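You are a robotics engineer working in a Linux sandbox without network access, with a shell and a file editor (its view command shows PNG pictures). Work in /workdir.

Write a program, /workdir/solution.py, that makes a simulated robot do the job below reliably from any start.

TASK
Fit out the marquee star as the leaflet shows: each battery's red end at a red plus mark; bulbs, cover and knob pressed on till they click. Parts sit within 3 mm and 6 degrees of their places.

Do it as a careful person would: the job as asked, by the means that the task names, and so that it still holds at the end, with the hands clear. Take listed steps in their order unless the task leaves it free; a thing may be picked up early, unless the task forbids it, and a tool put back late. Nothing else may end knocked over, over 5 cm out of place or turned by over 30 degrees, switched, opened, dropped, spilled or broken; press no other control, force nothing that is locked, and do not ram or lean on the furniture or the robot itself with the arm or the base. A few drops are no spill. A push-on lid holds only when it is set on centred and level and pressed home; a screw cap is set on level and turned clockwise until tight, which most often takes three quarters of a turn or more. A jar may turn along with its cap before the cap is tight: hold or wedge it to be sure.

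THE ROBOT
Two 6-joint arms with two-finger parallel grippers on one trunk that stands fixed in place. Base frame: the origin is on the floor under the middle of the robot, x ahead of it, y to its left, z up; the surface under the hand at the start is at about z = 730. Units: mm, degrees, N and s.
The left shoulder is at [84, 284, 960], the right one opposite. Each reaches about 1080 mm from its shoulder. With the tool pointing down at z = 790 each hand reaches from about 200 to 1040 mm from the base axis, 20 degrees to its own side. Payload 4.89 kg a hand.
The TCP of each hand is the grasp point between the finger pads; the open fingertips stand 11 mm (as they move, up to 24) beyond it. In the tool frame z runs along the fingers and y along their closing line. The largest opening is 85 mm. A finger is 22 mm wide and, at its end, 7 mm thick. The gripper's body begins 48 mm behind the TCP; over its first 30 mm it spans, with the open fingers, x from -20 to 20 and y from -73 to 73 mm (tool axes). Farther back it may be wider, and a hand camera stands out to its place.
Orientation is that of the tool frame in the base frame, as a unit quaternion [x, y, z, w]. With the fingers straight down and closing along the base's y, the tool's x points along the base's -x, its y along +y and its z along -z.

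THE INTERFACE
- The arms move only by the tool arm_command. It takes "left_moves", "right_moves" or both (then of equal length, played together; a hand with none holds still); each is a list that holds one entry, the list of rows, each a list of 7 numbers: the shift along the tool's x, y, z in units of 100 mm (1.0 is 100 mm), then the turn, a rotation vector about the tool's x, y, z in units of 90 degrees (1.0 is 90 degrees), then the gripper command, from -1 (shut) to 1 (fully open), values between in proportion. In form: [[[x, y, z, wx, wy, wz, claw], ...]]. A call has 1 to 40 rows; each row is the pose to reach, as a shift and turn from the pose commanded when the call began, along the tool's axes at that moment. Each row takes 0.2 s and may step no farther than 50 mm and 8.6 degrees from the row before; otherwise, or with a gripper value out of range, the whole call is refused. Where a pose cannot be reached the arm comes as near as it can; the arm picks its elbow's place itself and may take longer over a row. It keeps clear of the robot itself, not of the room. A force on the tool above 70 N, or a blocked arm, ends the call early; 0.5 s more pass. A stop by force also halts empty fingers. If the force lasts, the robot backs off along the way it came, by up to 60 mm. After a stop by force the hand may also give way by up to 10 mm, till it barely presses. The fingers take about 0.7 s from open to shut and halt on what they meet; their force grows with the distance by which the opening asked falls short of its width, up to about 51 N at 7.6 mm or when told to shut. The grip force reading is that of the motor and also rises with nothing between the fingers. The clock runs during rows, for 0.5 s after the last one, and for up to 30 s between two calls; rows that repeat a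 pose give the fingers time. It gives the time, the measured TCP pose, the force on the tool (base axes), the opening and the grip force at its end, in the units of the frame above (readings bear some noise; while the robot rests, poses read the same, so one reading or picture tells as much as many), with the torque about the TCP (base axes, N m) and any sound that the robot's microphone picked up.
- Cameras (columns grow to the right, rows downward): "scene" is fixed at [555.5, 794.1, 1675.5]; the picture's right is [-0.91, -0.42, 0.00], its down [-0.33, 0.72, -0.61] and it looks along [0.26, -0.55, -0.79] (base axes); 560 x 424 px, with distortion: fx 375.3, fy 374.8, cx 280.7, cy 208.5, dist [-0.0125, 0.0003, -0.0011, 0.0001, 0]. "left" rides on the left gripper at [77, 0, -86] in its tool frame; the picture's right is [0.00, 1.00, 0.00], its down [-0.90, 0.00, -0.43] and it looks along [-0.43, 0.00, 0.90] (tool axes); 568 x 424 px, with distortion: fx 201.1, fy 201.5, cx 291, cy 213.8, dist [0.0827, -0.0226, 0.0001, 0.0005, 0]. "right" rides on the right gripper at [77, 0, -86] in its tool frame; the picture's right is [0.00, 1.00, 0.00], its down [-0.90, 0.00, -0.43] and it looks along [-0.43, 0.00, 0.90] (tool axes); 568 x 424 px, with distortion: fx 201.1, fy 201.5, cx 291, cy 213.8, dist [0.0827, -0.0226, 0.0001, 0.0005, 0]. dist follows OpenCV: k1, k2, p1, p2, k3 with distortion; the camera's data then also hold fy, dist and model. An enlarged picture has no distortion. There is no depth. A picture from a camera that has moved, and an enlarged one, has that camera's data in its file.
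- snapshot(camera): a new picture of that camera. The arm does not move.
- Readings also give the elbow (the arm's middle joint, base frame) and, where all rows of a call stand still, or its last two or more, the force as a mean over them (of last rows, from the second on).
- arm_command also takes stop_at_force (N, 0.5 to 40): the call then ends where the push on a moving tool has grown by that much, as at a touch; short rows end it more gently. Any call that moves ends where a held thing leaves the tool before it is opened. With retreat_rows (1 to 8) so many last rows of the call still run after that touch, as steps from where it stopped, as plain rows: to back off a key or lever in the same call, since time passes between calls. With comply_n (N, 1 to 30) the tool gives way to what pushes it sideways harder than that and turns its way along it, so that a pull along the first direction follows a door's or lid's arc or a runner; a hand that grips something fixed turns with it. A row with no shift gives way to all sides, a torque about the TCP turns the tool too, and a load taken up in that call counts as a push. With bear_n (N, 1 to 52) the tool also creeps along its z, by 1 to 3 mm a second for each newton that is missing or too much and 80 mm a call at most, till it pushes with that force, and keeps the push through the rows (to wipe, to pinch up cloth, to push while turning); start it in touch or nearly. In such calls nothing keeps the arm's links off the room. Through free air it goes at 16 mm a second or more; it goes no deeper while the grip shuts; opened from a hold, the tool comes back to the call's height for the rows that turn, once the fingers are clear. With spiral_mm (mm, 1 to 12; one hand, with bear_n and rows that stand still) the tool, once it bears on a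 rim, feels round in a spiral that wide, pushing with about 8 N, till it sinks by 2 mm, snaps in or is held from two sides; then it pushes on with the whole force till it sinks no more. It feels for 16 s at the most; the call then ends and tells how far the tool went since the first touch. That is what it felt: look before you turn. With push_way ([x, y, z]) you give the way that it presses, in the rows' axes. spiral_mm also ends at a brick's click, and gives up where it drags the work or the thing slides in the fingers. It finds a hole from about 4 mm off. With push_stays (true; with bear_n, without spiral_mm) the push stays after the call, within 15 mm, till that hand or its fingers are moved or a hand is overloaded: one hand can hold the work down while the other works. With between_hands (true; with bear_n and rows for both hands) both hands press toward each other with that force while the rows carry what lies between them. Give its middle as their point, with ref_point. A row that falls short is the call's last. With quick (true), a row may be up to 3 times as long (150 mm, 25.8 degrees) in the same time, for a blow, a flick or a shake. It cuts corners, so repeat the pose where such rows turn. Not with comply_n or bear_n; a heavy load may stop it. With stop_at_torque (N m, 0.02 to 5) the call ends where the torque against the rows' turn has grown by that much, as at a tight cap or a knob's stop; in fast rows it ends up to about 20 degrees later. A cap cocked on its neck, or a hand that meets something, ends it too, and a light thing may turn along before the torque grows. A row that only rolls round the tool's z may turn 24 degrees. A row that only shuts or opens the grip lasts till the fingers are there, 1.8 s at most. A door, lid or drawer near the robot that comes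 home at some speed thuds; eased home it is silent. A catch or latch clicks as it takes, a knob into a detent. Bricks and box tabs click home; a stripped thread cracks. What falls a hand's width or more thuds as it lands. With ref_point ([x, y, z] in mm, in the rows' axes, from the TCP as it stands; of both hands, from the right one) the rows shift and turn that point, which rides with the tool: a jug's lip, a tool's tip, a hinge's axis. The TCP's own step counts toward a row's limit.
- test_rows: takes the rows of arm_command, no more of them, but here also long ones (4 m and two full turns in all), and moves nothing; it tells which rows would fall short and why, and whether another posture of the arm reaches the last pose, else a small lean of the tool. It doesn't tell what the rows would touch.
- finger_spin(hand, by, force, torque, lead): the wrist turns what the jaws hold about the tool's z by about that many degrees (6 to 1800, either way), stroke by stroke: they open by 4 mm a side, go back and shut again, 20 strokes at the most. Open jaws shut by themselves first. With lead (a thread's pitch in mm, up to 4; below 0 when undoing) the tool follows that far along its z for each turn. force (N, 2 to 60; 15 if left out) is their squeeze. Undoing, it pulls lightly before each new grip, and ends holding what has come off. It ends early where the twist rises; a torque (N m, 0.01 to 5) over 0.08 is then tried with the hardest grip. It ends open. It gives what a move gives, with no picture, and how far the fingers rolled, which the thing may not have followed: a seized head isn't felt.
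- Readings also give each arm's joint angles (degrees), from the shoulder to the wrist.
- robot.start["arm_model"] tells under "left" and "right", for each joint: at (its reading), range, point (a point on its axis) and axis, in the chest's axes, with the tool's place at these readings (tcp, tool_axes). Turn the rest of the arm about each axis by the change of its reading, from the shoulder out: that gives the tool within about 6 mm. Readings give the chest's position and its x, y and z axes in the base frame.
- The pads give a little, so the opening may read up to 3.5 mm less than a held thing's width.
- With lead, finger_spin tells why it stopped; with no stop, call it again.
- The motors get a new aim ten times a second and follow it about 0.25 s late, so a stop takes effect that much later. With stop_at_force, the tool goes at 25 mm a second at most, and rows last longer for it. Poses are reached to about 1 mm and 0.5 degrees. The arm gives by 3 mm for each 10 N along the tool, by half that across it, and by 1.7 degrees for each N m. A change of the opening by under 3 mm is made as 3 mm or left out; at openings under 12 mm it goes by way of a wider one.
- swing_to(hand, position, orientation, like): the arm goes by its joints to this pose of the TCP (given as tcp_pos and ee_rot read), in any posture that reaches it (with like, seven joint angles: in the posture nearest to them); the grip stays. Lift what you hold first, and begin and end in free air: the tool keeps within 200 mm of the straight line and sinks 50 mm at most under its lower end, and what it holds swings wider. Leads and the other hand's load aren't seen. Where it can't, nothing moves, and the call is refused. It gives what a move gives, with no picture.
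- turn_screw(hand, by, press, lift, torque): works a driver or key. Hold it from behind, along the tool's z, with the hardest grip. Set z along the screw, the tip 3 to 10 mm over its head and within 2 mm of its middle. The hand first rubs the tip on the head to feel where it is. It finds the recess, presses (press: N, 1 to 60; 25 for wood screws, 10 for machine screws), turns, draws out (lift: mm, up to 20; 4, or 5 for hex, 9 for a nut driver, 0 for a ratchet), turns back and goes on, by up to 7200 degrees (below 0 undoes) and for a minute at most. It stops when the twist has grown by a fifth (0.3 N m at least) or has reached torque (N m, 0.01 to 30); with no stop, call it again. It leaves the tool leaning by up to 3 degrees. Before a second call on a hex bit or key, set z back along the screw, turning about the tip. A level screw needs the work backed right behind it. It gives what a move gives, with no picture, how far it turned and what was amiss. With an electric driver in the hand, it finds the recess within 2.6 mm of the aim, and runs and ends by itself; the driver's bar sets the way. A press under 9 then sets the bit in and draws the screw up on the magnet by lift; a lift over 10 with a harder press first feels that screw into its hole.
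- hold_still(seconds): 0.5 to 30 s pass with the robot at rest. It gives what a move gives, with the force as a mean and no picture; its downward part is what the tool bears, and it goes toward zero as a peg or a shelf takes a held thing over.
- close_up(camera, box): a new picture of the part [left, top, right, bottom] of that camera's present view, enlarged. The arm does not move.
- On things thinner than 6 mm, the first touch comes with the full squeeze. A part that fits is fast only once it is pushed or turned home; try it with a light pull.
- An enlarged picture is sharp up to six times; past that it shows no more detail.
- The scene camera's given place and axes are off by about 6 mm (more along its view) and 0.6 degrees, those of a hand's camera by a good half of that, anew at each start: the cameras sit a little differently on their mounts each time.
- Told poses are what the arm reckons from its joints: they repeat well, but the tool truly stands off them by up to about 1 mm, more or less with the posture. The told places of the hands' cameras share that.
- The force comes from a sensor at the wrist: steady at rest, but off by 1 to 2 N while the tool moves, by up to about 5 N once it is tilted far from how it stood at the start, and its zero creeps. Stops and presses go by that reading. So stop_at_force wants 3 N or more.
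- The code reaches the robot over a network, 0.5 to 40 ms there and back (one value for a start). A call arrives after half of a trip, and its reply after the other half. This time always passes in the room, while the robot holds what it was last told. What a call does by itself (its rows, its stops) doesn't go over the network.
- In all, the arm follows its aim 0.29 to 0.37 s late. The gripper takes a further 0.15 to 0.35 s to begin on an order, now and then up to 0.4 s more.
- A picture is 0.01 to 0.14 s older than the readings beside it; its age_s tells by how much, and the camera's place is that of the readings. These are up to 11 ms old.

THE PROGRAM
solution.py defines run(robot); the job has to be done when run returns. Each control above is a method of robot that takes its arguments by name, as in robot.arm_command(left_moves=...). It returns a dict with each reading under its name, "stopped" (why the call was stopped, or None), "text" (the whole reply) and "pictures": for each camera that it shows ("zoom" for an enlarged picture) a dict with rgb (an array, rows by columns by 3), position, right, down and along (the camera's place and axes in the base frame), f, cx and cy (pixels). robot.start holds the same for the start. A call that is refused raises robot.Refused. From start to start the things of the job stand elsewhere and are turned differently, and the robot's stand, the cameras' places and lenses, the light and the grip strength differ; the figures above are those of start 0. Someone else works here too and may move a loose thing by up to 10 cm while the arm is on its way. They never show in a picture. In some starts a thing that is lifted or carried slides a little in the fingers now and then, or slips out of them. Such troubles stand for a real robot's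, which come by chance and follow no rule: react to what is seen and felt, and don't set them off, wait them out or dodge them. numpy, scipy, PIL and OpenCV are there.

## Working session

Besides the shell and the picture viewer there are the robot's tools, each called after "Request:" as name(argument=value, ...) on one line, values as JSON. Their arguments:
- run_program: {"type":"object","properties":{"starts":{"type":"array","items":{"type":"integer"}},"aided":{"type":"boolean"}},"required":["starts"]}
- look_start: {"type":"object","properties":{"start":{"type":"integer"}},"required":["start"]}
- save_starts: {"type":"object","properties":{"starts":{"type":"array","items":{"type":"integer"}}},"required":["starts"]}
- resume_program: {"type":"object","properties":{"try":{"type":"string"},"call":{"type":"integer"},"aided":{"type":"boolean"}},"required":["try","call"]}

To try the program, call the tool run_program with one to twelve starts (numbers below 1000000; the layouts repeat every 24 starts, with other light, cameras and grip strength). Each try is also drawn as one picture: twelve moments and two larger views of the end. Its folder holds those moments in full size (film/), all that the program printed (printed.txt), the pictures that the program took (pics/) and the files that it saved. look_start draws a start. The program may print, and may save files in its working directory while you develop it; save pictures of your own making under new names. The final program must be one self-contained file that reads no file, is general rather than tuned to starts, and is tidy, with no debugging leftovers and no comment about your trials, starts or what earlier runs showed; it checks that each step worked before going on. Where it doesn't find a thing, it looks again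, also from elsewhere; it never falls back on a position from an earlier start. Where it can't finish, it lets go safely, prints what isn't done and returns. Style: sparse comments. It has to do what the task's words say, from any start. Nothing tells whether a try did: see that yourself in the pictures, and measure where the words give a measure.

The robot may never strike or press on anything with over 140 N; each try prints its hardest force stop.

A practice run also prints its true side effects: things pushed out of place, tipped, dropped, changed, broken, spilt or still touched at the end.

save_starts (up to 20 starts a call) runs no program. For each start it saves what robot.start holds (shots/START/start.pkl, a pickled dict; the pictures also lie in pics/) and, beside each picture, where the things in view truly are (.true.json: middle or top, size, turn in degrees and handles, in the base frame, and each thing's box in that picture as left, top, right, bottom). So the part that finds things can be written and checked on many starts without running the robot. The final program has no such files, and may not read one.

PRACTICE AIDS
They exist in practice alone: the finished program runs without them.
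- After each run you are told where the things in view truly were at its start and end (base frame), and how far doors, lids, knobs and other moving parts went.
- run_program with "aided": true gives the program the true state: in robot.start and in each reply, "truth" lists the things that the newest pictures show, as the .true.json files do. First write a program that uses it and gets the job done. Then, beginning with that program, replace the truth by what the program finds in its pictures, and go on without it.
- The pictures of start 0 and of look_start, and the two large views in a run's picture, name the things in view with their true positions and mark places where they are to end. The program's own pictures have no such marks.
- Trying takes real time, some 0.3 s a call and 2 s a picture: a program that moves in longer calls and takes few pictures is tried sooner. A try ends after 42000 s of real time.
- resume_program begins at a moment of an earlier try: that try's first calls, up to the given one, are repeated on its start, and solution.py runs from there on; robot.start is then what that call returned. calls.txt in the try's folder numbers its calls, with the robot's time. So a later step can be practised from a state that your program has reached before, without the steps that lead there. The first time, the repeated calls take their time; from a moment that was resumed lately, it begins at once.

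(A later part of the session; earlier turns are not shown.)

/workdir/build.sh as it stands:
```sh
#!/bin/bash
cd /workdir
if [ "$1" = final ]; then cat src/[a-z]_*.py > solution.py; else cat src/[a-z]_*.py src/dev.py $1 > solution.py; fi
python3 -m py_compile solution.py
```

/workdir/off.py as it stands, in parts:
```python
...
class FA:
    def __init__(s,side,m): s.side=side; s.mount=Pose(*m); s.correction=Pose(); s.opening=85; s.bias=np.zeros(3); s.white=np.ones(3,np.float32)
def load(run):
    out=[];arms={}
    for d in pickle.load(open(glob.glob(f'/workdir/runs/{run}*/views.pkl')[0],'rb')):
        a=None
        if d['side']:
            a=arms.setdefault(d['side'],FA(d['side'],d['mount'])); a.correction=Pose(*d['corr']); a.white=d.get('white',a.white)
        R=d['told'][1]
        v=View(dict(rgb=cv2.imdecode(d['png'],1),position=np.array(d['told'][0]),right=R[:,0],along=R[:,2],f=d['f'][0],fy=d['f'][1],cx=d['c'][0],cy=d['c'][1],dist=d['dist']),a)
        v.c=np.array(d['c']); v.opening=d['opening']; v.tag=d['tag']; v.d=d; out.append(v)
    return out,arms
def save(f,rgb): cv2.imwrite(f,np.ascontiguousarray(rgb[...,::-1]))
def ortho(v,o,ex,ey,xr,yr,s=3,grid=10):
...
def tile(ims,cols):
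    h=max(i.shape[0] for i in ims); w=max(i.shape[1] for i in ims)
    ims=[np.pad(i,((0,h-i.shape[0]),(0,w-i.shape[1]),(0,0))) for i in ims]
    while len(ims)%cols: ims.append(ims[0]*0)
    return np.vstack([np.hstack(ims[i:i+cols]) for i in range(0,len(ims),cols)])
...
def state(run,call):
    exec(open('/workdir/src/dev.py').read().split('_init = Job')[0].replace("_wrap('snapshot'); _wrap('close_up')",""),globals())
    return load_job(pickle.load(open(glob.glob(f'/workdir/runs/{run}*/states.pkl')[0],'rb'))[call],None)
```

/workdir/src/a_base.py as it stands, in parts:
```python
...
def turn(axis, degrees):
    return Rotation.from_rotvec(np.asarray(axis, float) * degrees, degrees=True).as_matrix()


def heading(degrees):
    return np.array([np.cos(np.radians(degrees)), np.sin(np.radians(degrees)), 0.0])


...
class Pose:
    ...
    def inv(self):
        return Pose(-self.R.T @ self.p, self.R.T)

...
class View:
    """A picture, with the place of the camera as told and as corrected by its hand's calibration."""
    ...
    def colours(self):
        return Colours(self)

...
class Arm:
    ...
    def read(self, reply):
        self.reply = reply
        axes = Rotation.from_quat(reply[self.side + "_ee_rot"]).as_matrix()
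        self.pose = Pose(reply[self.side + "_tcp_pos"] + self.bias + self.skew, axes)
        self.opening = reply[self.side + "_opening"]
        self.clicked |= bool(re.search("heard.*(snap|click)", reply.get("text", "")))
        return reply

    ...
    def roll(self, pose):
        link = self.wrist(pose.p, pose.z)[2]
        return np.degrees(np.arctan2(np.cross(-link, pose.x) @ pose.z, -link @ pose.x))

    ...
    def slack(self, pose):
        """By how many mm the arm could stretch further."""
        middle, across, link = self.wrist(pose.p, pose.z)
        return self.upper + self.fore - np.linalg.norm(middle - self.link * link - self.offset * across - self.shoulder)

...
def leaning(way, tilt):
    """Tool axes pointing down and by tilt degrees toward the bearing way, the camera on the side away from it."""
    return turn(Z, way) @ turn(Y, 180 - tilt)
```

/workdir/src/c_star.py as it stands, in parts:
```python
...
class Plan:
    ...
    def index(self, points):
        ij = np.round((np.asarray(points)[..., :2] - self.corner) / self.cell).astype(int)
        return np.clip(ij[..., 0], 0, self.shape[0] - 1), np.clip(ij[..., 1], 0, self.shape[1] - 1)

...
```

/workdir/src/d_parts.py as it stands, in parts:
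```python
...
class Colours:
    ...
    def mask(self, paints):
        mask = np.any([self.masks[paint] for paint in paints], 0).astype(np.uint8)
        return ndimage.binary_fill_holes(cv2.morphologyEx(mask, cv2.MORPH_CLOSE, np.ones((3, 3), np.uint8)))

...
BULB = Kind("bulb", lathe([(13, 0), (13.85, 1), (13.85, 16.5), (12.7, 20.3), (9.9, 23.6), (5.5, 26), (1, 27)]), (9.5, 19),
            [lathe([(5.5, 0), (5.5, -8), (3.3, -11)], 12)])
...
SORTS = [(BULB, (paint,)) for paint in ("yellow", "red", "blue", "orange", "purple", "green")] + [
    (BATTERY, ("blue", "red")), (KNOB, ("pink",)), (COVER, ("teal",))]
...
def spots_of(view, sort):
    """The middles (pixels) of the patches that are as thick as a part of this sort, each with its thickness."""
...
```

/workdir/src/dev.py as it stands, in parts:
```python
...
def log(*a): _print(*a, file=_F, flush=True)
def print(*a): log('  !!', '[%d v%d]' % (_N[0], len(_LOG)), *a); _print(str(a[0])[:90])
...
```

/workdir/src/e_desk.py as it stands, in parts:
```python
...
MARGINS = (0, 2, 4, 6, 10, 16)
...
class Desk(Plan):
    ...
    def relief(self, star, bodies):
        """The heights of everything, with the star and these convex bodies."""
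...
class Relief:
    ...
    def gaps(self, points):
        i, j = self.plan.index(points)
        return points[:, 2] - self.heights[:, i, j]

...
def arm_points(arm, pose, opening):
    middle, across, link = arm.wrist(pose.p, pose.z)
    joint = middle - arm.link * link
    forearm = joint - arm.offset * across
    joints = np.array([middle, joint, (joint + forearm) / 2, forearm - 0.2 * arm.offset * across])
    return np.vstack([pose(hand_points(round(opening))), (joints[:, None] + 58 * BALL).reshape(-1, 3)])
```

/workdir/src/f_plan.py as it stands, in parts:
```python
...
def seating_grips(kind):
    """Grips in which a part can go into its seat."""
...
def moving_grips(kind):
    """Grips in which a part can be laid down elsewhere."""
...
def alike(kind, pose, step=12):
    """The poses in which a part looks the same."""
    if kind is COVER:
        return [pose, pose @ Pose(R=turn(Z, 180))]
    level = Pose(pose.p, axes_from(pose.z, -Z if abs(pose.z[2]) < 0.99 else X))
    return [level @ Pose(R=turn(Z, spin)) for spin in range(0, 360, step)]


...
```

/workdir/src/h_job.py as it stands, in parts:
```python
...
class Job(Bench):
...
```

View /tmp/a.png

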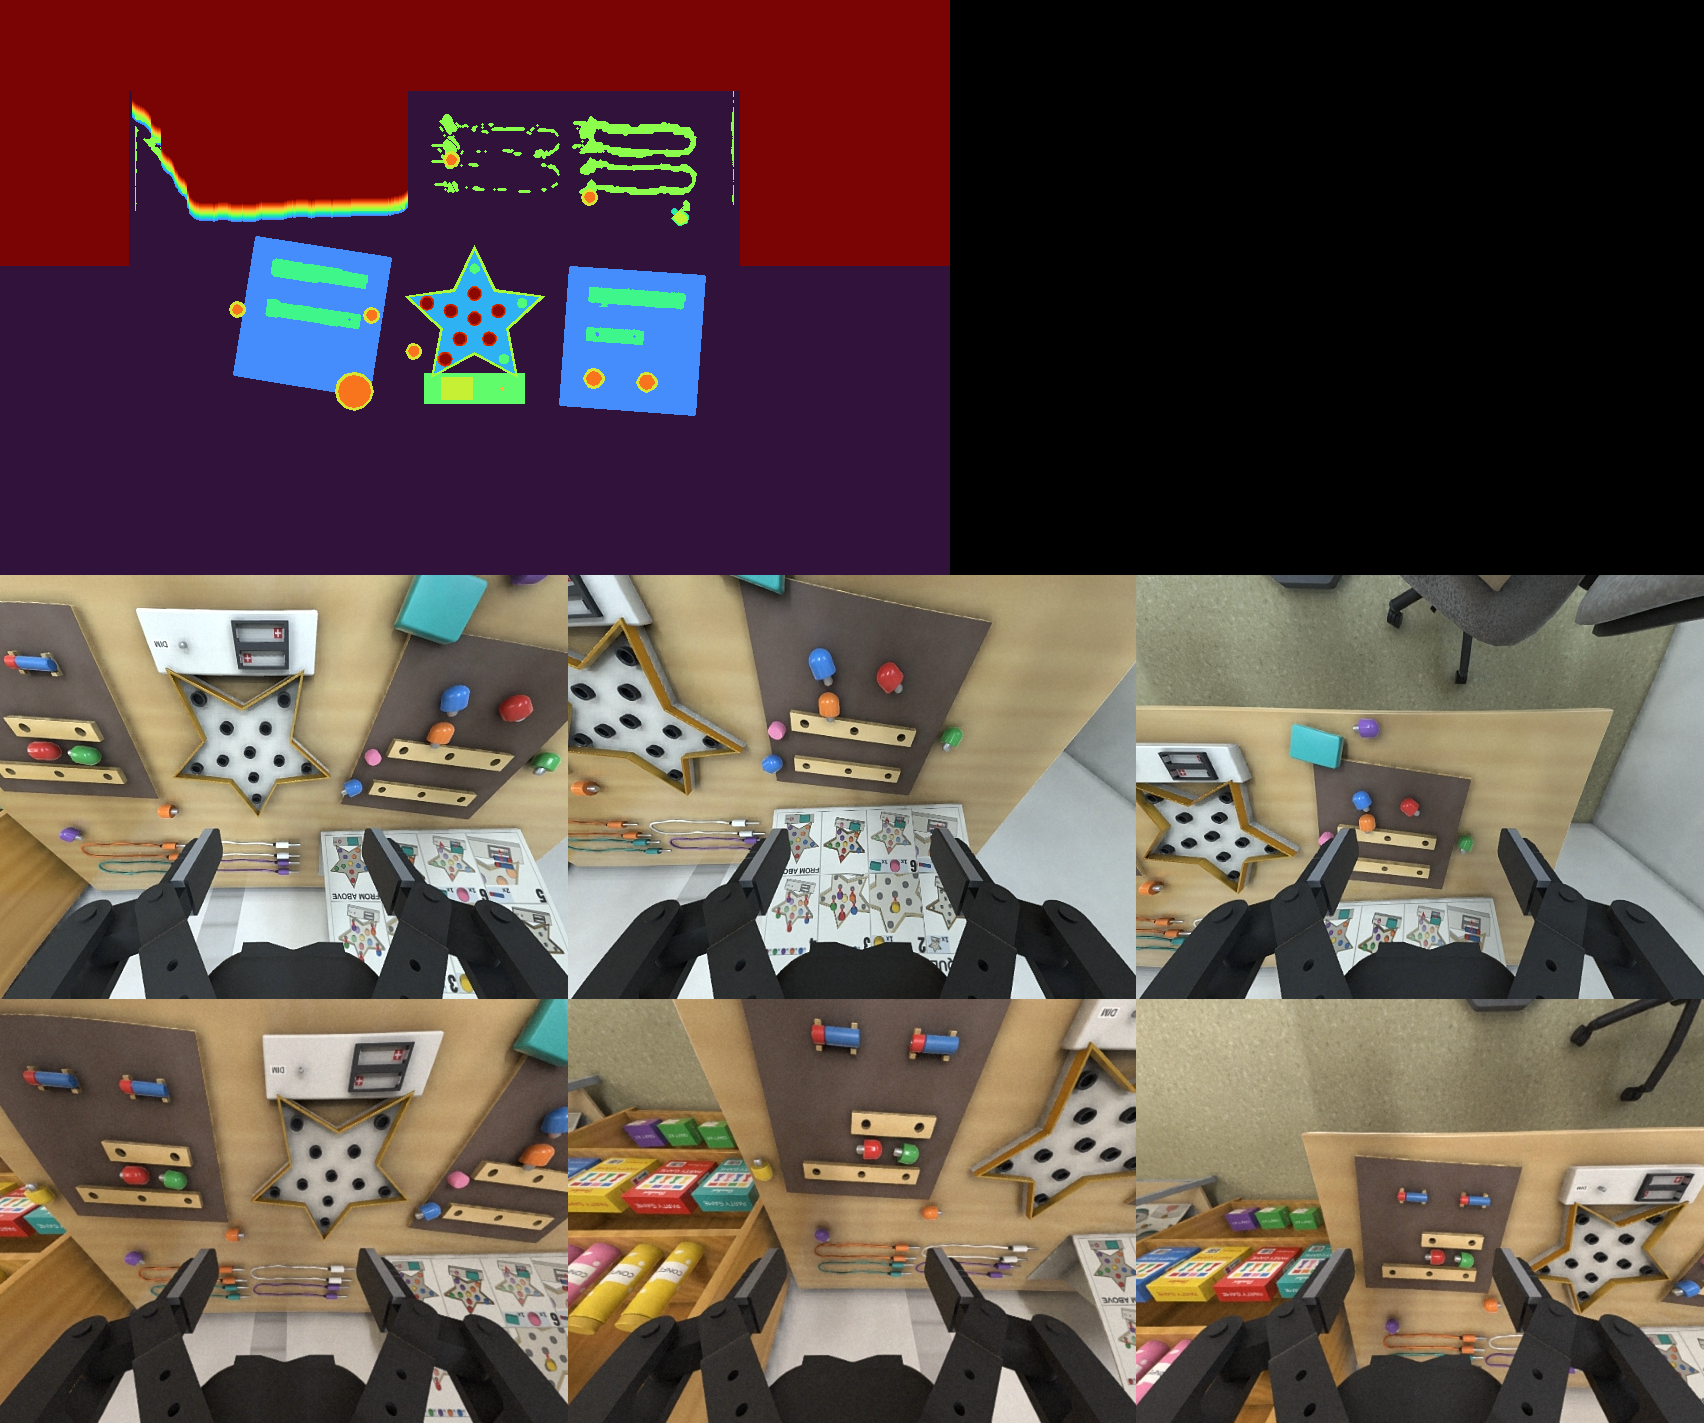

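```bash
cd /workdir && cat > t1.py <<'E'
from off import *
job=state('017_start3',871)
part=[p for p in job.parts if p.pose][0]
r=job.relief(without=part)
arm=job.arms[1]
print(arm.shoulder,arm.upper,arm.fore,arm.offset,arm.link,arm.hand)
for g in seating_grips(BULB)+moving_grips(BULB):
    out=[]
    for pose in alike(BULB,part.pose):
        t=pose@g.tool
        if t.z[2]<-.4 and abs(t.y[2])<.45:
            P=arm_points(arm,t,36); rr=np.minimum(np.array(MARGINS)[:,None]+1.0,2.5*r.gaps(P)).max(0)
            out.append((round(arm.slack(t)),round(arm.roll(t)),round(rr.min()),tuple(P[rr.argmin()].round().astype(int).tolist())))
    print(out)
E
./py t1.py | cut -c1-220 | head -30; python3 - <<'E'
import json,glob,numpy as np
for s in range(24):
    d=json.load(open(f'/workdir/shots/{s}/pics/000_scene.true.json'))
    d=d if isinstance(d,list) else d.get('things',d)
    st=[t for t in d if t['name']=='marquee star'][0]['centre']
    far=[(t['name'].split()[-1],int(t['centre'][0]),int(t['centre'][1]),int(t['centre'][0]-st[0]),int(t['centre'][1]-st[1]),int(t['yaw']),t['tilt']) for t in d if t['centre'][0]-st[0]>120 and (t['centre'][1]-st[1]<-280 or t['centre'][0]>1000)]
    print(s,st[:2],far)
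E
```

```text
[  60.  -420.1  960.1] 424.99741696878164 391.9665288368323 133.97189999999998 99.92979999999994 241.99948000000003
[(94, 135, -2011, (917, -495, 826)), (107, 131, -42, (1028, -381, 737)), (116, 126, -25, (1027, -377, 744)), (61, 140, -2181, (1006, -483, 758)), (78, 138, -2081, (946, -484, 798))]
[(87, 141, -2123, (931, -481, 781)), (95, 135, -44, (1027, -377, 736)), (100, 129, -57, (760, -478, 707)), (66, 153, -2218, (997, -483, 743)), (77, 147, -2178, (996, -482, 759))]
[(-35, 132, -1664, (948, -510, 965)), (-1, 133, -27, (1034, -369, 743)), (28, 134, -17, (1034, -369, 747)), (-114, 126, -1680, (989, -487, 958)), (-73, 129, -1680, (940, -545, 958))]
[(-35, -48, -1664, (948, -510, 965)), (-1, -47, -27, (1034, -369, 743)), (28, -46, -17, (1034, -369, 747)), (-114, -54, -1680, (989, -487, 958)), (-73, -51, -1680, (940, -545, 958))]
[(-35, 132, -1657, (948, -510, 967)), (-1, 133, -21, (1033, -369, 746)), (28, 134, -12, (1033, -368, 749)), (-114, 126, -1674, (990, -488, 960)), (-74, 129, -1674, (940, -546, 960))]
[(-35, -48, -1657, (948, -510, 967)), (-1, -47, -21, (1033, -369, 746)), (28, -46, -12, (1033, -368, 749)), (-114, -54, -1674, (990, -488, 960)), (-74, -51, -1674, (940, -546, 960))]
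[(31, 129, -36, (1028, -378, 740)), (62, 129, -25, (1029, -378, 744)), (86, 127, -14, (1029, -373, 749)), (-41, 126, -1878, (1016, -486, 879)), (-3, 128, -1721, (920, -504, 942))]
[(31, -51, -36, (1028, -378, 740)), (62, -51, -25, (1029, -378, 744)), (86, -53, -14, (1029, -373, 749)), (-41, -54, -2065, (955, -483, 804)), (-3, -52, -2016, (940, -482, 823))]
[(32, 129, -30, (1028, -378, 742)), (63, 129, -19, (1028, -378, 746)), (88, 127, -8, (1027, -373, 751)), (-41, 126, -1872, (1016, -487, 881)), (-3, 128, -1715, (919, -505, 944))]
[(32, -51, -30, (1028, -378, 742)), (63, -51, -19, (1028, -378, 746)), (88, -53, -8, (1027, -373, 751)), (-41, -54, -2059, (955, -484, 806)), (-3, -52, -2010, (940, -483, 826))]
[(-110, 137, -1640, (985, -496, 974)), (-76, 141, -33, (1035, -368, 741)), (-47, 144, -23, (1035, -368, 745)), (-184, 128, -1671, (1055, -522, 961)), (-146, 133, -1664, (1019, -489, 964))]
[(-110, -43, -1640, (985, -496, 974)), (-76, -39, -33, (1035, -368, 741)), (-47, -36, -23, (1035, -368, 745)), (-184, -52, -1671, (1055, -522, 961)), (-146, -47, -1664, (1019, -489, 964))]
[(-110, 138, -1634, (985, -496, 976)), (-77, 141, -27, (1036, -367, 743)), (-47, 144, -14, (1033, -369, 748)), (-186, 128, -1666, (1056, -522, 964)), (-147, 133, -1659, (1020, -489, 966))]
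[(-110, -42, -1634, (985, -496, 976)), (-77, -39, -27, (1036, -367, 743)), (-47, -36, -14, (1033, -369, 748)), (-186, -52, -1666, (1056, -522, 964)), (-147, -47, -1659, (1020, -489, 966))]
[(70, 129, -1798, (929, -484, 911)), (95, 128, -29, (1027, -380, 742)), (114, 125, -17, (1027, -380, 747)), (11, 129, -2005, (986, -483, 828)), (42, 130, -1909, (948, -483, 867))]
[(70, -51, -1798, (929, -484, 911)), (95, -52, -29, (1027, -380, 742)), (114, -55, -17, (1027, -380, 747)), (11, -51, -2145, (934, -483, 772)), (42, -50, -2109, (922, -489, 786))]
[(71, 129, -1793, (928, -485, 913)), (96, 128, -19, (1028, -378, 746)), (115, 125, -8, (1027, -377, 751)), (11, 129, -2001, (986, -485, 830)), (42, 130, -1904, (948, -484, 869))]
[(71, -51, -1793, (928, -485, 913)), (96, -52, -19, (1028, -378, 746)), (115, -55, -8, (1027, -377, 751)), (11, -51, -2140, (934, -485, 774)), (42, -50, -2104, (921, -490, 788))]
[(-167, 144, -46, (1033, -368, 736)), (-137, 150, -36, (1034, -369, 740)), (-111, 156, -26, (1035, -370, 744)), (-232, 131, -1667, (1107, -516, 963)), (-199, 137, -1656, (1075, -487, 967))]
[(-167, -36, -46, (1033, -368, 736)), (-137, -30, -36, (1034, -369, 740)), (-111, -24, -26, (1035, -370, 744)), (-232, -49, -1667, (1107, -516, 963)), (-199, -43, -1656, (1075, -487, 967))]
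[(-168, 144, -41, (1034, -367, 738)), (-138, 150, -31, (1035, -368, 742)), (-112, 156, -21, (1035, -368, 746)), (-234, 131, -1663, (1109, -516, 965)), (-201, 138, -1651, (1076, -487, 969))]
[(-168, -36, -41, (1034, -367, 738)), (-138, -30, -31, (1035, -368, 742)), (-112, -24, -21, (1035, -368, 746)), (-234, -49, -1663, (1109, -516, 965)), (-201, -42, -1651, (1076, -487, 969))]
[]
[]
[(94, 135, -2011, (917, -495, 826)), (107, 131, -42, (1028, -381, 737)), (116, 126, -25, (1027, -377, 744)), (61, 140, -2181, (1006, -483, 758)), (78, 138, -2081, (946, -484, 798))]
[(-241, 155, -78, (1115, -273, 723)), (-221, 164, -80, (1109, -267, 722)), (-204, 174, -85, (1114, -250, 720)), (-286, 137, -1881, (1272, -253, 878)), (-263, 146, -80, (1112, -270, 722))]
[(-241, -25, -52, (1031, -371, 733)), (-221, -16, -42, (1033, -372, 737)), (-204, -6, -31, (1033, -372, 741)), (-286, -43, -1881, (1272, -253, 878)), (-263, -34, -65, (1034, -373, 728))]
0 [799.0, 100.0] [('bulb', 979, -325, 180, -425, -6, 90)]
1 [801.0, 104.0] []
2 [844.0, 105.0] []
3 [799.0, 50.0] [('bulb', 1017, -360, 218, -410, -46, 90)]
4 [799.0, 50.0] [('bulb', 929, -467, 130, -517, -104, 115), ('bulb', 935, -342, 136, -392, -149, 90)]
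5 [793.0, 101.0] []
6 [780.0, 48.0] [('bulb', 1015, 467, 235, 419, -29, 90), ('bulb', 903, -364, 123, -412, 165, 90)]
7 [799.0, 50.0] [('bulb', 927, -332, 128, -382, -108, 90)]
8 [899.0, 7.0] [('bulb', 1023, -158, 124, -165, 66, 90), ('bulb', 1084, -325, 185, -332, -148, 90), ('bulb', 1046, 207, 147, 200, 35, 90)]
9 [830.0, 111.0] [('bulb', 1108, 374, 278, 263, 150, 90), ('bulb', 1012, -129, 182, -240, -175, 90), ('bulb', 970, -300, 140, -411, 137, 90), ('bulb', 1008, 300, 178, 189, -85, 90)]
10 [880.0, 114.0] [('bulb', 1051, -133, 171, -247, -73, 90), ('bulb', 1030, -269, 150, -383, 97, 149), ('bulb', 1010, 382, 130, 268, -2, 90)]
11 [799.0, 100.0] [('bulb', 984, -244, 185, -344, 52, 90)]
12 [792.0, 152.0] [('bulb', 915, -212, 123, -364, -48, 90)]
13 [849.0, 100.0] [('bulb', 1033, 483, 184, 383, 113, 90), ('bulb', 1074, 324, 225, 224, -20, 90)]
14 [799.0, 50.0] [('bulb', 941, -374, 142, -424, 107, 90)]
15 [801.0, 50.0] [('bulb', 930, -345, 129, -395, 50, 90)]
16 [792.0, 62.0] [('bulb', 915, -314, 123, -376, 77, 90)]
17 [881.0, 97.0] [('bulb', 1041, -178, 160, -275, 128, 90), ('bulb', 1032, 435, 151, 338, -25, 90)]
18 [782.0, 99.0] []
19 [786.0, 56.0] [('bulb', 916, -327, 130, -383, 16, 90)]
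20 [899.0, 50.0] [('bulb', 1051, -356, 152, -406, 117, 115)]
21 [857.0, 105.0] [('bulb', 1014, -130, 157, -235, 95, 90), ('bulb', 1018, 326, 161, 221, 161, 90)]
22 [857.0, 57.0] [('bulb', 1003, 381, 146, 324, -45, 90)]
23 [801.0, 153.0] [('bulb', 946, -208, 145, -361, -10, 90)]
```

```bash
cd /workdir && cat > t1.py <<'E'
from off import *
vs,arms=load('017_start3')
ov=[v for v in vs[:17] if v.tag=='overview']
for v in ov[4:]: print(v.pose.p)
save('/tmp/a.png',tile([ortho(v,(0,0,730),X,Y,(800,1300),(-700,-300),1.6,25) for v in ov[4:]],2))
E
./py t1.py
```

```text
[ 669.85 -278.01 1040.62]
[ 561.67 -278.31 1067.84]
```

View /tmp/a.png

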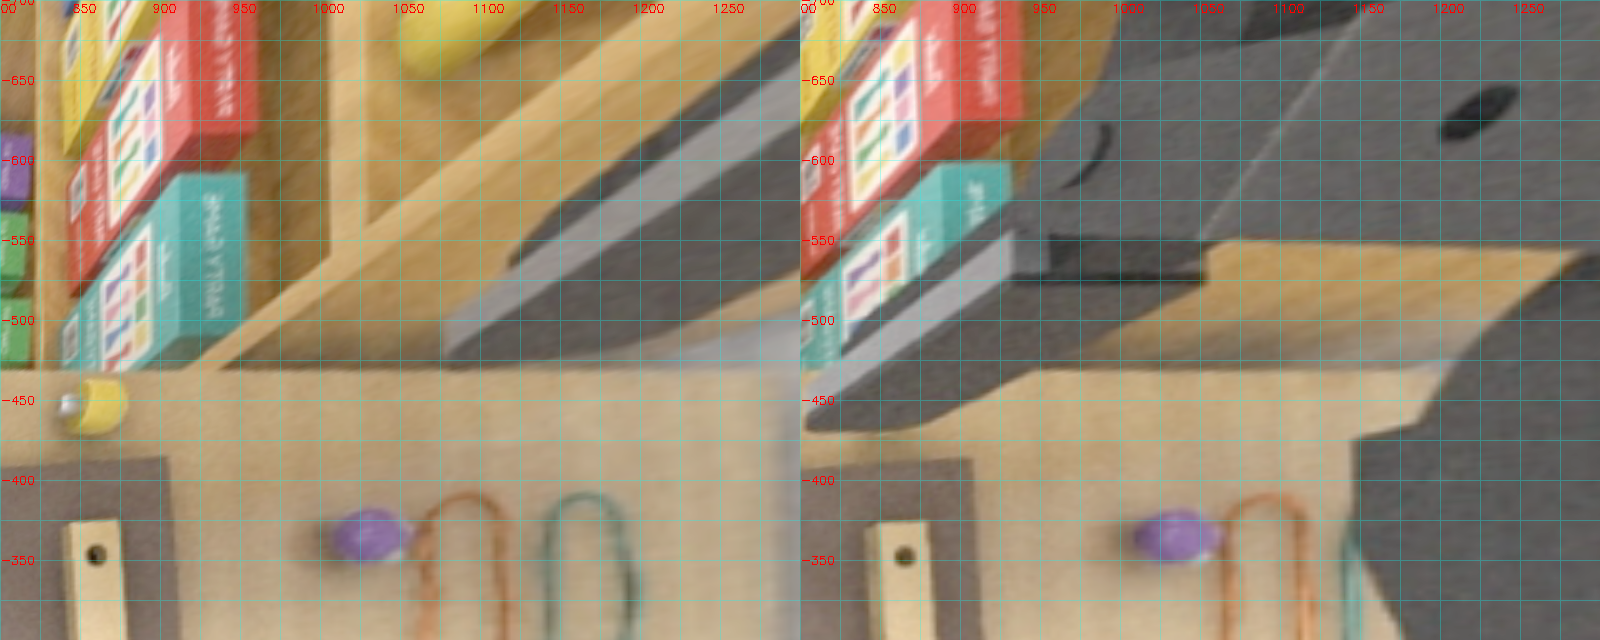

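```bash
cd /workdir && cat > t1.py <<'E'
from off import *
ims=[]
for run,ii in (('017_start0',(26,27)),('017_start3',(108,109,110,111))):
    vs,arms=load(run)
    for i in ii:
        v=vs[i]; m=v.colours.mask(('red',)); o=v.colours.mask(('orange',))
        im=v.rgb.copy(); e=m^cv2.erode(m.astype(np.uint8),np.ones((3,3))).astype(bool); im[e]=(0,255,0); e=o^cv2.erode(o.astype(np.uint8),np.ones((3,3))).astype(bool); im[e]=(0,0,255)
        ims.append(im); print(v.tag,spots_of(v,SORTS[1]))
save('/tmp/a.png',tile(ims,3))
E
./py t1.py
```

```text
bash:  2574 Killed                     ./py t1.py
```

View /tmp/a.png

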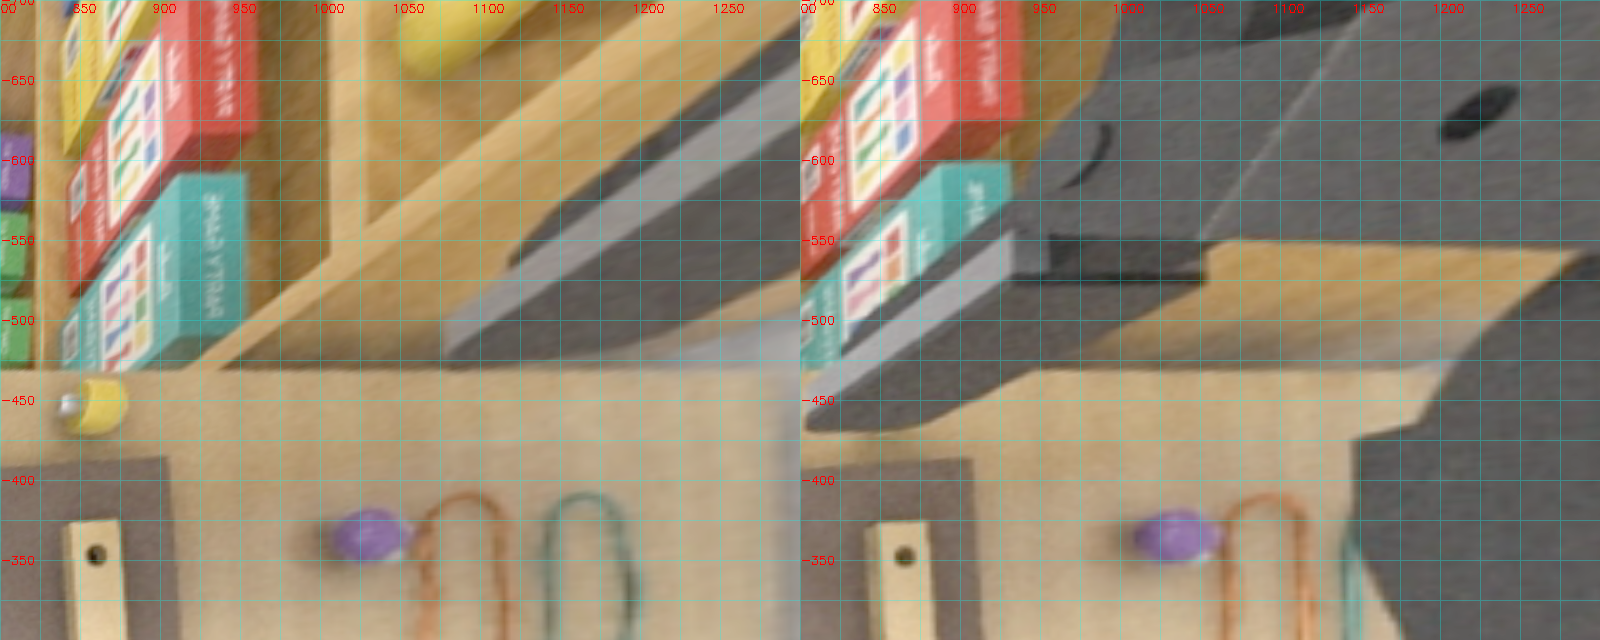

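```bash
cd /workdir && python3 - <<'E'
s=open('off.py').read()
a=s.index('def load(run):'); b=s.index('def save(')
s=s[:a]+'''class Lazy:
    def __init__(s,ds,arms): s.ds,s.arms=ds,arms
    def __len__(s): return len(s.ds)
    def __getitem__(s,i):
        if isinstance(i,slice): return [s[k] for k in range(*i.indices(len(s)))]
        d=s.ds[i]; a=FA(d['side'],d['mount']); a.correction=Pose(*d['corr']); a.white=d.get('white',a.white)
        later=[e for e in s.ds[i:i+20] if e['side']==d['side']][-1]; a.correction=Pose(*later['corr']); a.white=later.get('white',a.white)
        R=d['told'][1]
        v=View(dict(rgb=cv2.imdecode(d['png'],1),position=np.array(d['told'][0]),right=R[:,0],along=R[:,2],f=d['f'][0],fy=d['f'][1],cx=d['c'][0],cy=d['c'][1],dist=d['dist']),a)
        v.c=np.array(d['c']); v.opening=d['opening']; v.tag=d['tag']; v.d=d; return v
def load(run):
    return Lazy(pickle.load(open(glob.glob(f'/workdir/runs/{run}*/views.pkl')[0],'rb')),None),None
'''+s[b:]
open('off.py','w').write(s)
E
free -m; ./py t1.py
```

```text
               total        used        free      shared  buff/cache   available
Mem:            3984         248        3826          13          68        3736
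Swap:              0           0           0
inspect []
inspect [(array([294.66, 124.08]), np.float64(13.261565869346393))]
inspect [(array([289.99, 125.09]), np.float64(13.79056251589696)), (array([246.64, 287.28]), np.float64(14.783000823632182))]
inspect []
inspect [(array([290.69, 127.58]), np.float64(13.381925024983163)), (array([248.58, 284.27]), np.float64(14.645044935543881))]
inspect []
```

View /tmp/a.png

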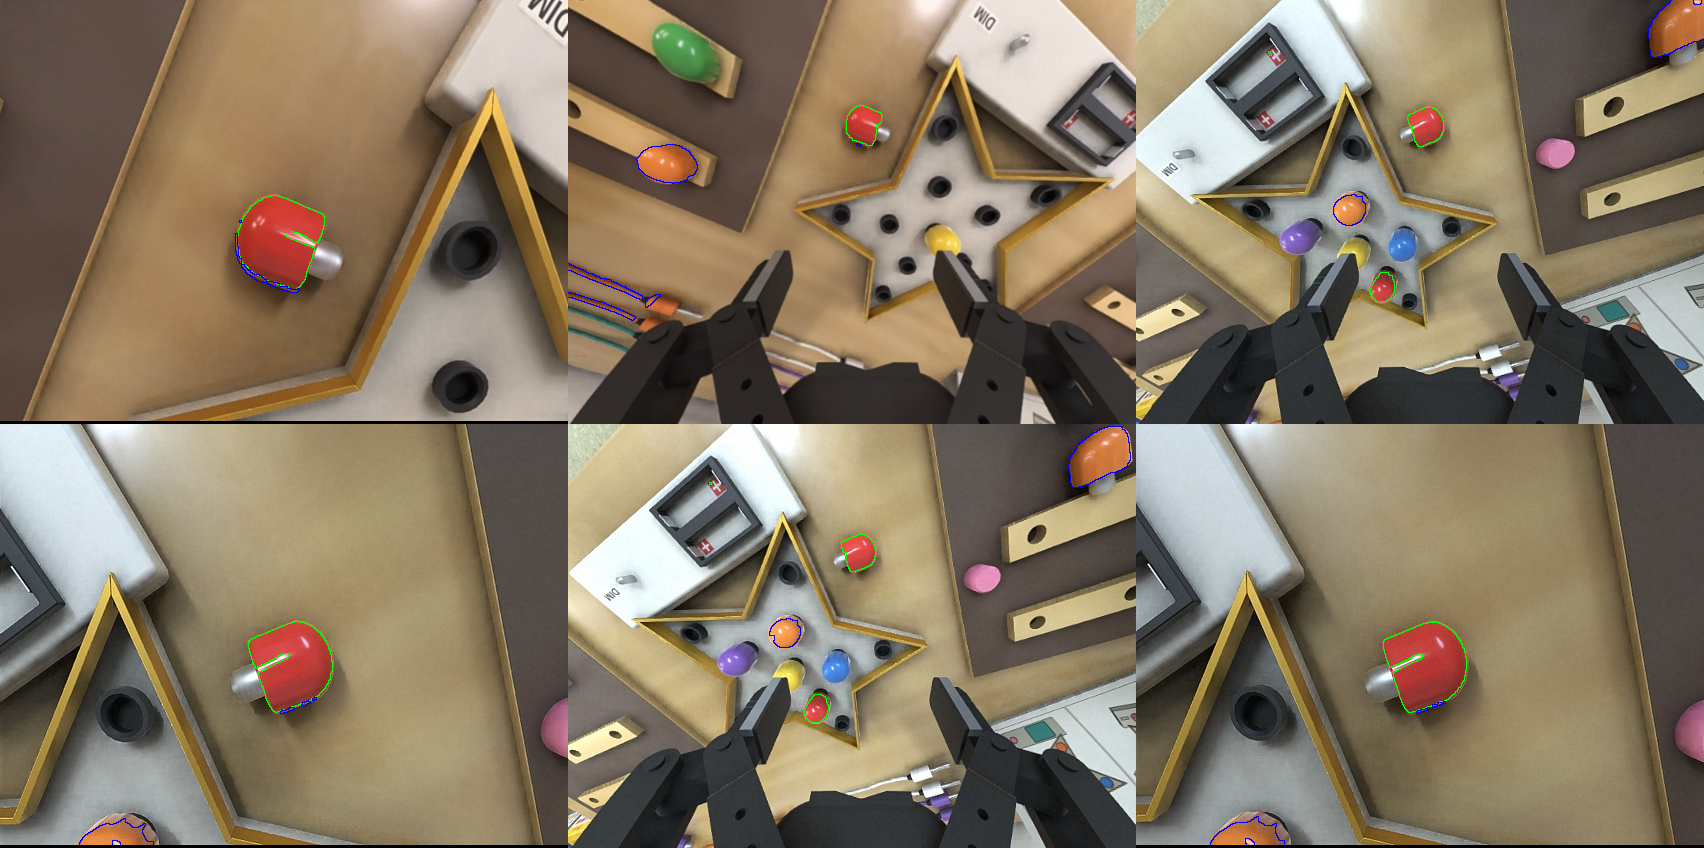

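```bash
cd /workdir && grep -n -B6 -A6 "robot's body" runs/01[67]_*/log.txt | cut -c1-250 | head -60; cat t_sum.py 2>/dev/null | head; ls
```

```text
runs/017_start0/log.txt-288-    [818] pick [ 0.3 -0.2 -0.3] F[-0.3  0.   0.9] 
runs/017_start0/log.txt-289-  pick v378 [ 0.1  0.2 -0.1] 83.3 27.9
runs/017_start0/log.txt-290-  choose_rest v378 [783. -17. 762.] [-0. -0. -1.] -10.5
runs/017_start0/log.txt-291-  check_hold v379 [ 0.1 -0.1 -0.   0.   0.2 -0. ] 78.0 27.9
runs/017_start0/log.txt-292-    [824] lay_down [-0.2 -0.2 -0.9] F[-0.3  0.3  1.4] 
runs/017_start0/log.txt-293-  choose_pick v381 [780. -20. 744.] [-0.77 -0.64  0.  ] ('left', True, array([ 0.69,  0.58, -0.43]), np.float64(-5.8), np.float64(5.5))
runs/017_start0/log.txt:294:    [831] t=1022 pick ["left hand out of reach, approached as far as the arm can: row 16 (row 16: the arm would meet the robot's body; short by 1.0 mm and 5.0 degrees)"]
runs/017_start0/log.txt-295-  pick ? KeyError('shift')
runs/017_start0/log.txt-296-  !! [831 v381] outer red bulb: the arm fell short
runs/017_start0/log.txt-297-  choose_pick v383 [780. -20. 744.] [-0.77 -0.64  0.02] ('left', True, array([ 0.69,  0.58, -0.44]), np.float64(-4.8), np.float64(4.6))
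runs/017_start0/log.txt-298-    [841] pick [ 0.   0.6 -0.1] F[ 0.3 -1.7  2.3] 
runs/017_start0/log.txt-299-  pick v384 [0.2 0.5 0. ] 100.0 27.9
runs/017_start0/log.txt-300-  check_hold v385 [ 0.2 -0.1  0.4  0.   0.1 -0. ] 84.4 27.9
__pycache__
build.sh
exp
exp1.py
exp2.py
exp3.py
lib0.py
mont.py
off.py
pics
py
resume.txt
runs
sheet.py
shots
solution.py
src
src_old1
start0
sub.py
t1.py
tmp
```

```bash
cd /workdir && cat > exp/body.py <<'E'

def work(self):
    for arm in self.arms:
        side = np.sign(arm.shoulder[1])
        for dist in (560, 680, 800):
            for way, tilt in ((0, 0), (40, 55), (90, 55), (-40, 55)):
                R = leaning(side * way, tilt) @ turn(Z, 180 * (tilt > 0))
                rows = []; bs = list(range(20, 62, 2))
                for b in bs:
                    w = arm.shoulder * (1, 1, 0) + dist * heading(-side * b)
                    p = w + arm.hand * R[:, 2]; p[2] = 750
                    step = arm.pose.inv() @ Pose(p, R)
                    rows.append([*map(float, step.p / 100), *map(float, Rotation.from_matrix(step.R).as_rotvec(degrees=True) / 90), 1.0])
                try: t = self.robot.test_rows(**{arm.side + '_moves': [rows]})['text']
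                except Exception as e: t = repr(e)
                log(arm.side, dist, way, tilt, ' | '.join(l for l in t.split('\n') if not l.startswith(('t:', 'left_', 'right_', 'chest')))[:260])
Job.work = work
Job.withdraw = lambda self: None
E
./build.sh exp/body.py
```

```text
(no output)
```

Request:
run_program(starts=[0])

```text
start 0: the program ran to its end; ended at 1 s after 24 calls; force stops 0; side effects: none; picture: runs/018_start0/film.png
truly, at the start (base frame, mm): marquee star middle [799.0, 100.0, 747.0], turned -90.0 degrees; star battery middle [699.0, -145.0, 750.0], turned -90.0 degrees; star battery middle [699.0, -250.0, 750.0], turned -90.0 degrees; marquee bulb middle [861.0, -367.0, 744.0], turned -36.0 degrees; marquee bulb middle [831.0, 485.0, 753.0], turned -111.0 degrees; marquee bulb middle [785.0, -135.0, 758.0], turned -90.0 degrees; marquee bulb middle [906.0, 545.0, 753.0], turned -37.0 degrees; marquee bulb middle [865.0, -135.0, 758.0], turned -90.0 degrees; marquee bulb middle [740.0, 413.0, 753.0], turned -111.0 degrees; marquee bulb middle [784.0, -265.0, 753.0], turned 46.0 degrees; marquee bulb middle [741.0, 622.0, 744.0], turned 125.0 degrees; marquee bulb middle [979.0, -325.0, 744.0], turned -6.0 degrees; marquee bulb middle [740.0, 367.0, 753.0], turned 149.0 degrees; marquee bulb middle [884.0, 221.0, 744.0], turned 60.0 degrees; battery cover middle [665.0, 344.0, 748.0], turned 25.0 degrees; dimmer knob middle [627.0, 267.0, 741.0], turned 125.0 degrees
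truly, at the end (base frame, mm): marquee star middle [799.0, 100.0, 747.0], turned -90.0 degrees; star battery middle [699.0, -145.0, 750.0], turned -90.0 degrees; star battery middle [699.0, -250.0, 750.0], turned -90.0 degrees; marquee bulb middle [861.0, -367.0, 744.0], turned -36.0 degrees; marquee bulb middle [831.0, 485.0, 753.0], turned -111.0 degrees; marquee bulb middle [785.0, -135.0, 758.0], turned -90.0 degrees; marquee bulb middle [906.0, 545.0, 753.0], turned -37.0 degrees; marquee bulb middle [865.0, -135.0, 758.0], turned -90.0 degrees; marquee bulb middle [740.0, 413.0, 753.0], turned -111.0 degrees; marquee bulb middle [784.0, -265.0, 753.0], turned 46.0 degrees; marquee bulb middle [741.0, 622.0, 744.0], turned 125.0 degrees; marquee bulb middle [979.0, -325.0, 744.0], turned -6.0 degrees; marquee bulb middle [740.0, 367.0, 753.0], turned 149.0 degrees; marquee bulb middle [884.0, 221.0, 744.0], turned 60.0 degrees; battery cover middle [665.0, 344.0, 748.0], turned 25.0 degrees; dimmer knob middle [627.0, 267.0, 741.0], turned 125.0 degrees
not done: everything
real 2 cpu 0 views 0
```

```bash
cd /workdir && cut -c1-230 runs/018_start0/log.txt
```

```text
left 560 0 0 every row is in reach
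left 560 40 55 every row is in reach
left 560 90 55 every row is in reach
left 560 -40 55 left hand would fall short: row 16, 17, 18, 19, 20, 21 (row 16: joint 6 at its end (1 is at the shoulder); short by 21.0 mm and 1.0 degrees; another posture of the arm reaches the last pose)
left 680 0 0 every row is in reach
left 680 40 55 every row is in reach
left 680 90 55 every row is in reach
left 680 -40 55 left hand would fall short: row 15, 16, 17, 18, 19, 20, 21 (row 15: joint 6 at its end (1 is at the shoulder); short by 26.0 mm and 1.0 degrees; another posture of the arm reaches the last pose)
left 800 0 0 every row is in reach
left 800 40 55 every row is in reach
left 800 90 55 every row is in reach
left 800 -40 55 left hand would fall short: row 14, 15, 16, 17, 18, 19, 20, 21 (row 14: joint 6 at its end (1 is at the shoulder); short by 12.0 mm and 2.0 degrees; another posture of the arm reaches the last pose)
right 560 0 0 every row is in reach
right 560 40 55 every row is in reach
right 560 90 55 every row is in reach
right 560 -40 55 right hand would fall short: row 16, 17, 18, 19, 20, 21 (row 16: joint 6 at its end (1 is at the shoulder); short by 21.0 mm and 1.0 degrees; another posture of the arm reaches the last pose)
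right 680 0 0 every row is in reach
right 680 40 55 every row is in reach
right 680 90 55 every row is in reach
right 680 -40 55 right hand would fall short: row 15, 16, 17, 18, 19, 20, 21 (row 15: joint 6 at its end (1 is at the shoulder); short by 26.0 mm and 1.0 degrees; another posture of the arm reaches the last pose)
right 800 0 0 every row is in reach
right 800 40 55 every row is in reach
right 800 90 55 every row is in reach
right 800 -40 55 right hand would fall short: row 14, 15, 16, 17, 18, 19, 20, 21 (row 14: joint 6 at its end (1 is at the shoulder); short by 12.0 mm and 2.0 degrees; another posture of the arm reaches the last pose)
  !! [24 v0] not done: everything
  !! [24 v0] real 2 cpu 0 views 0
```

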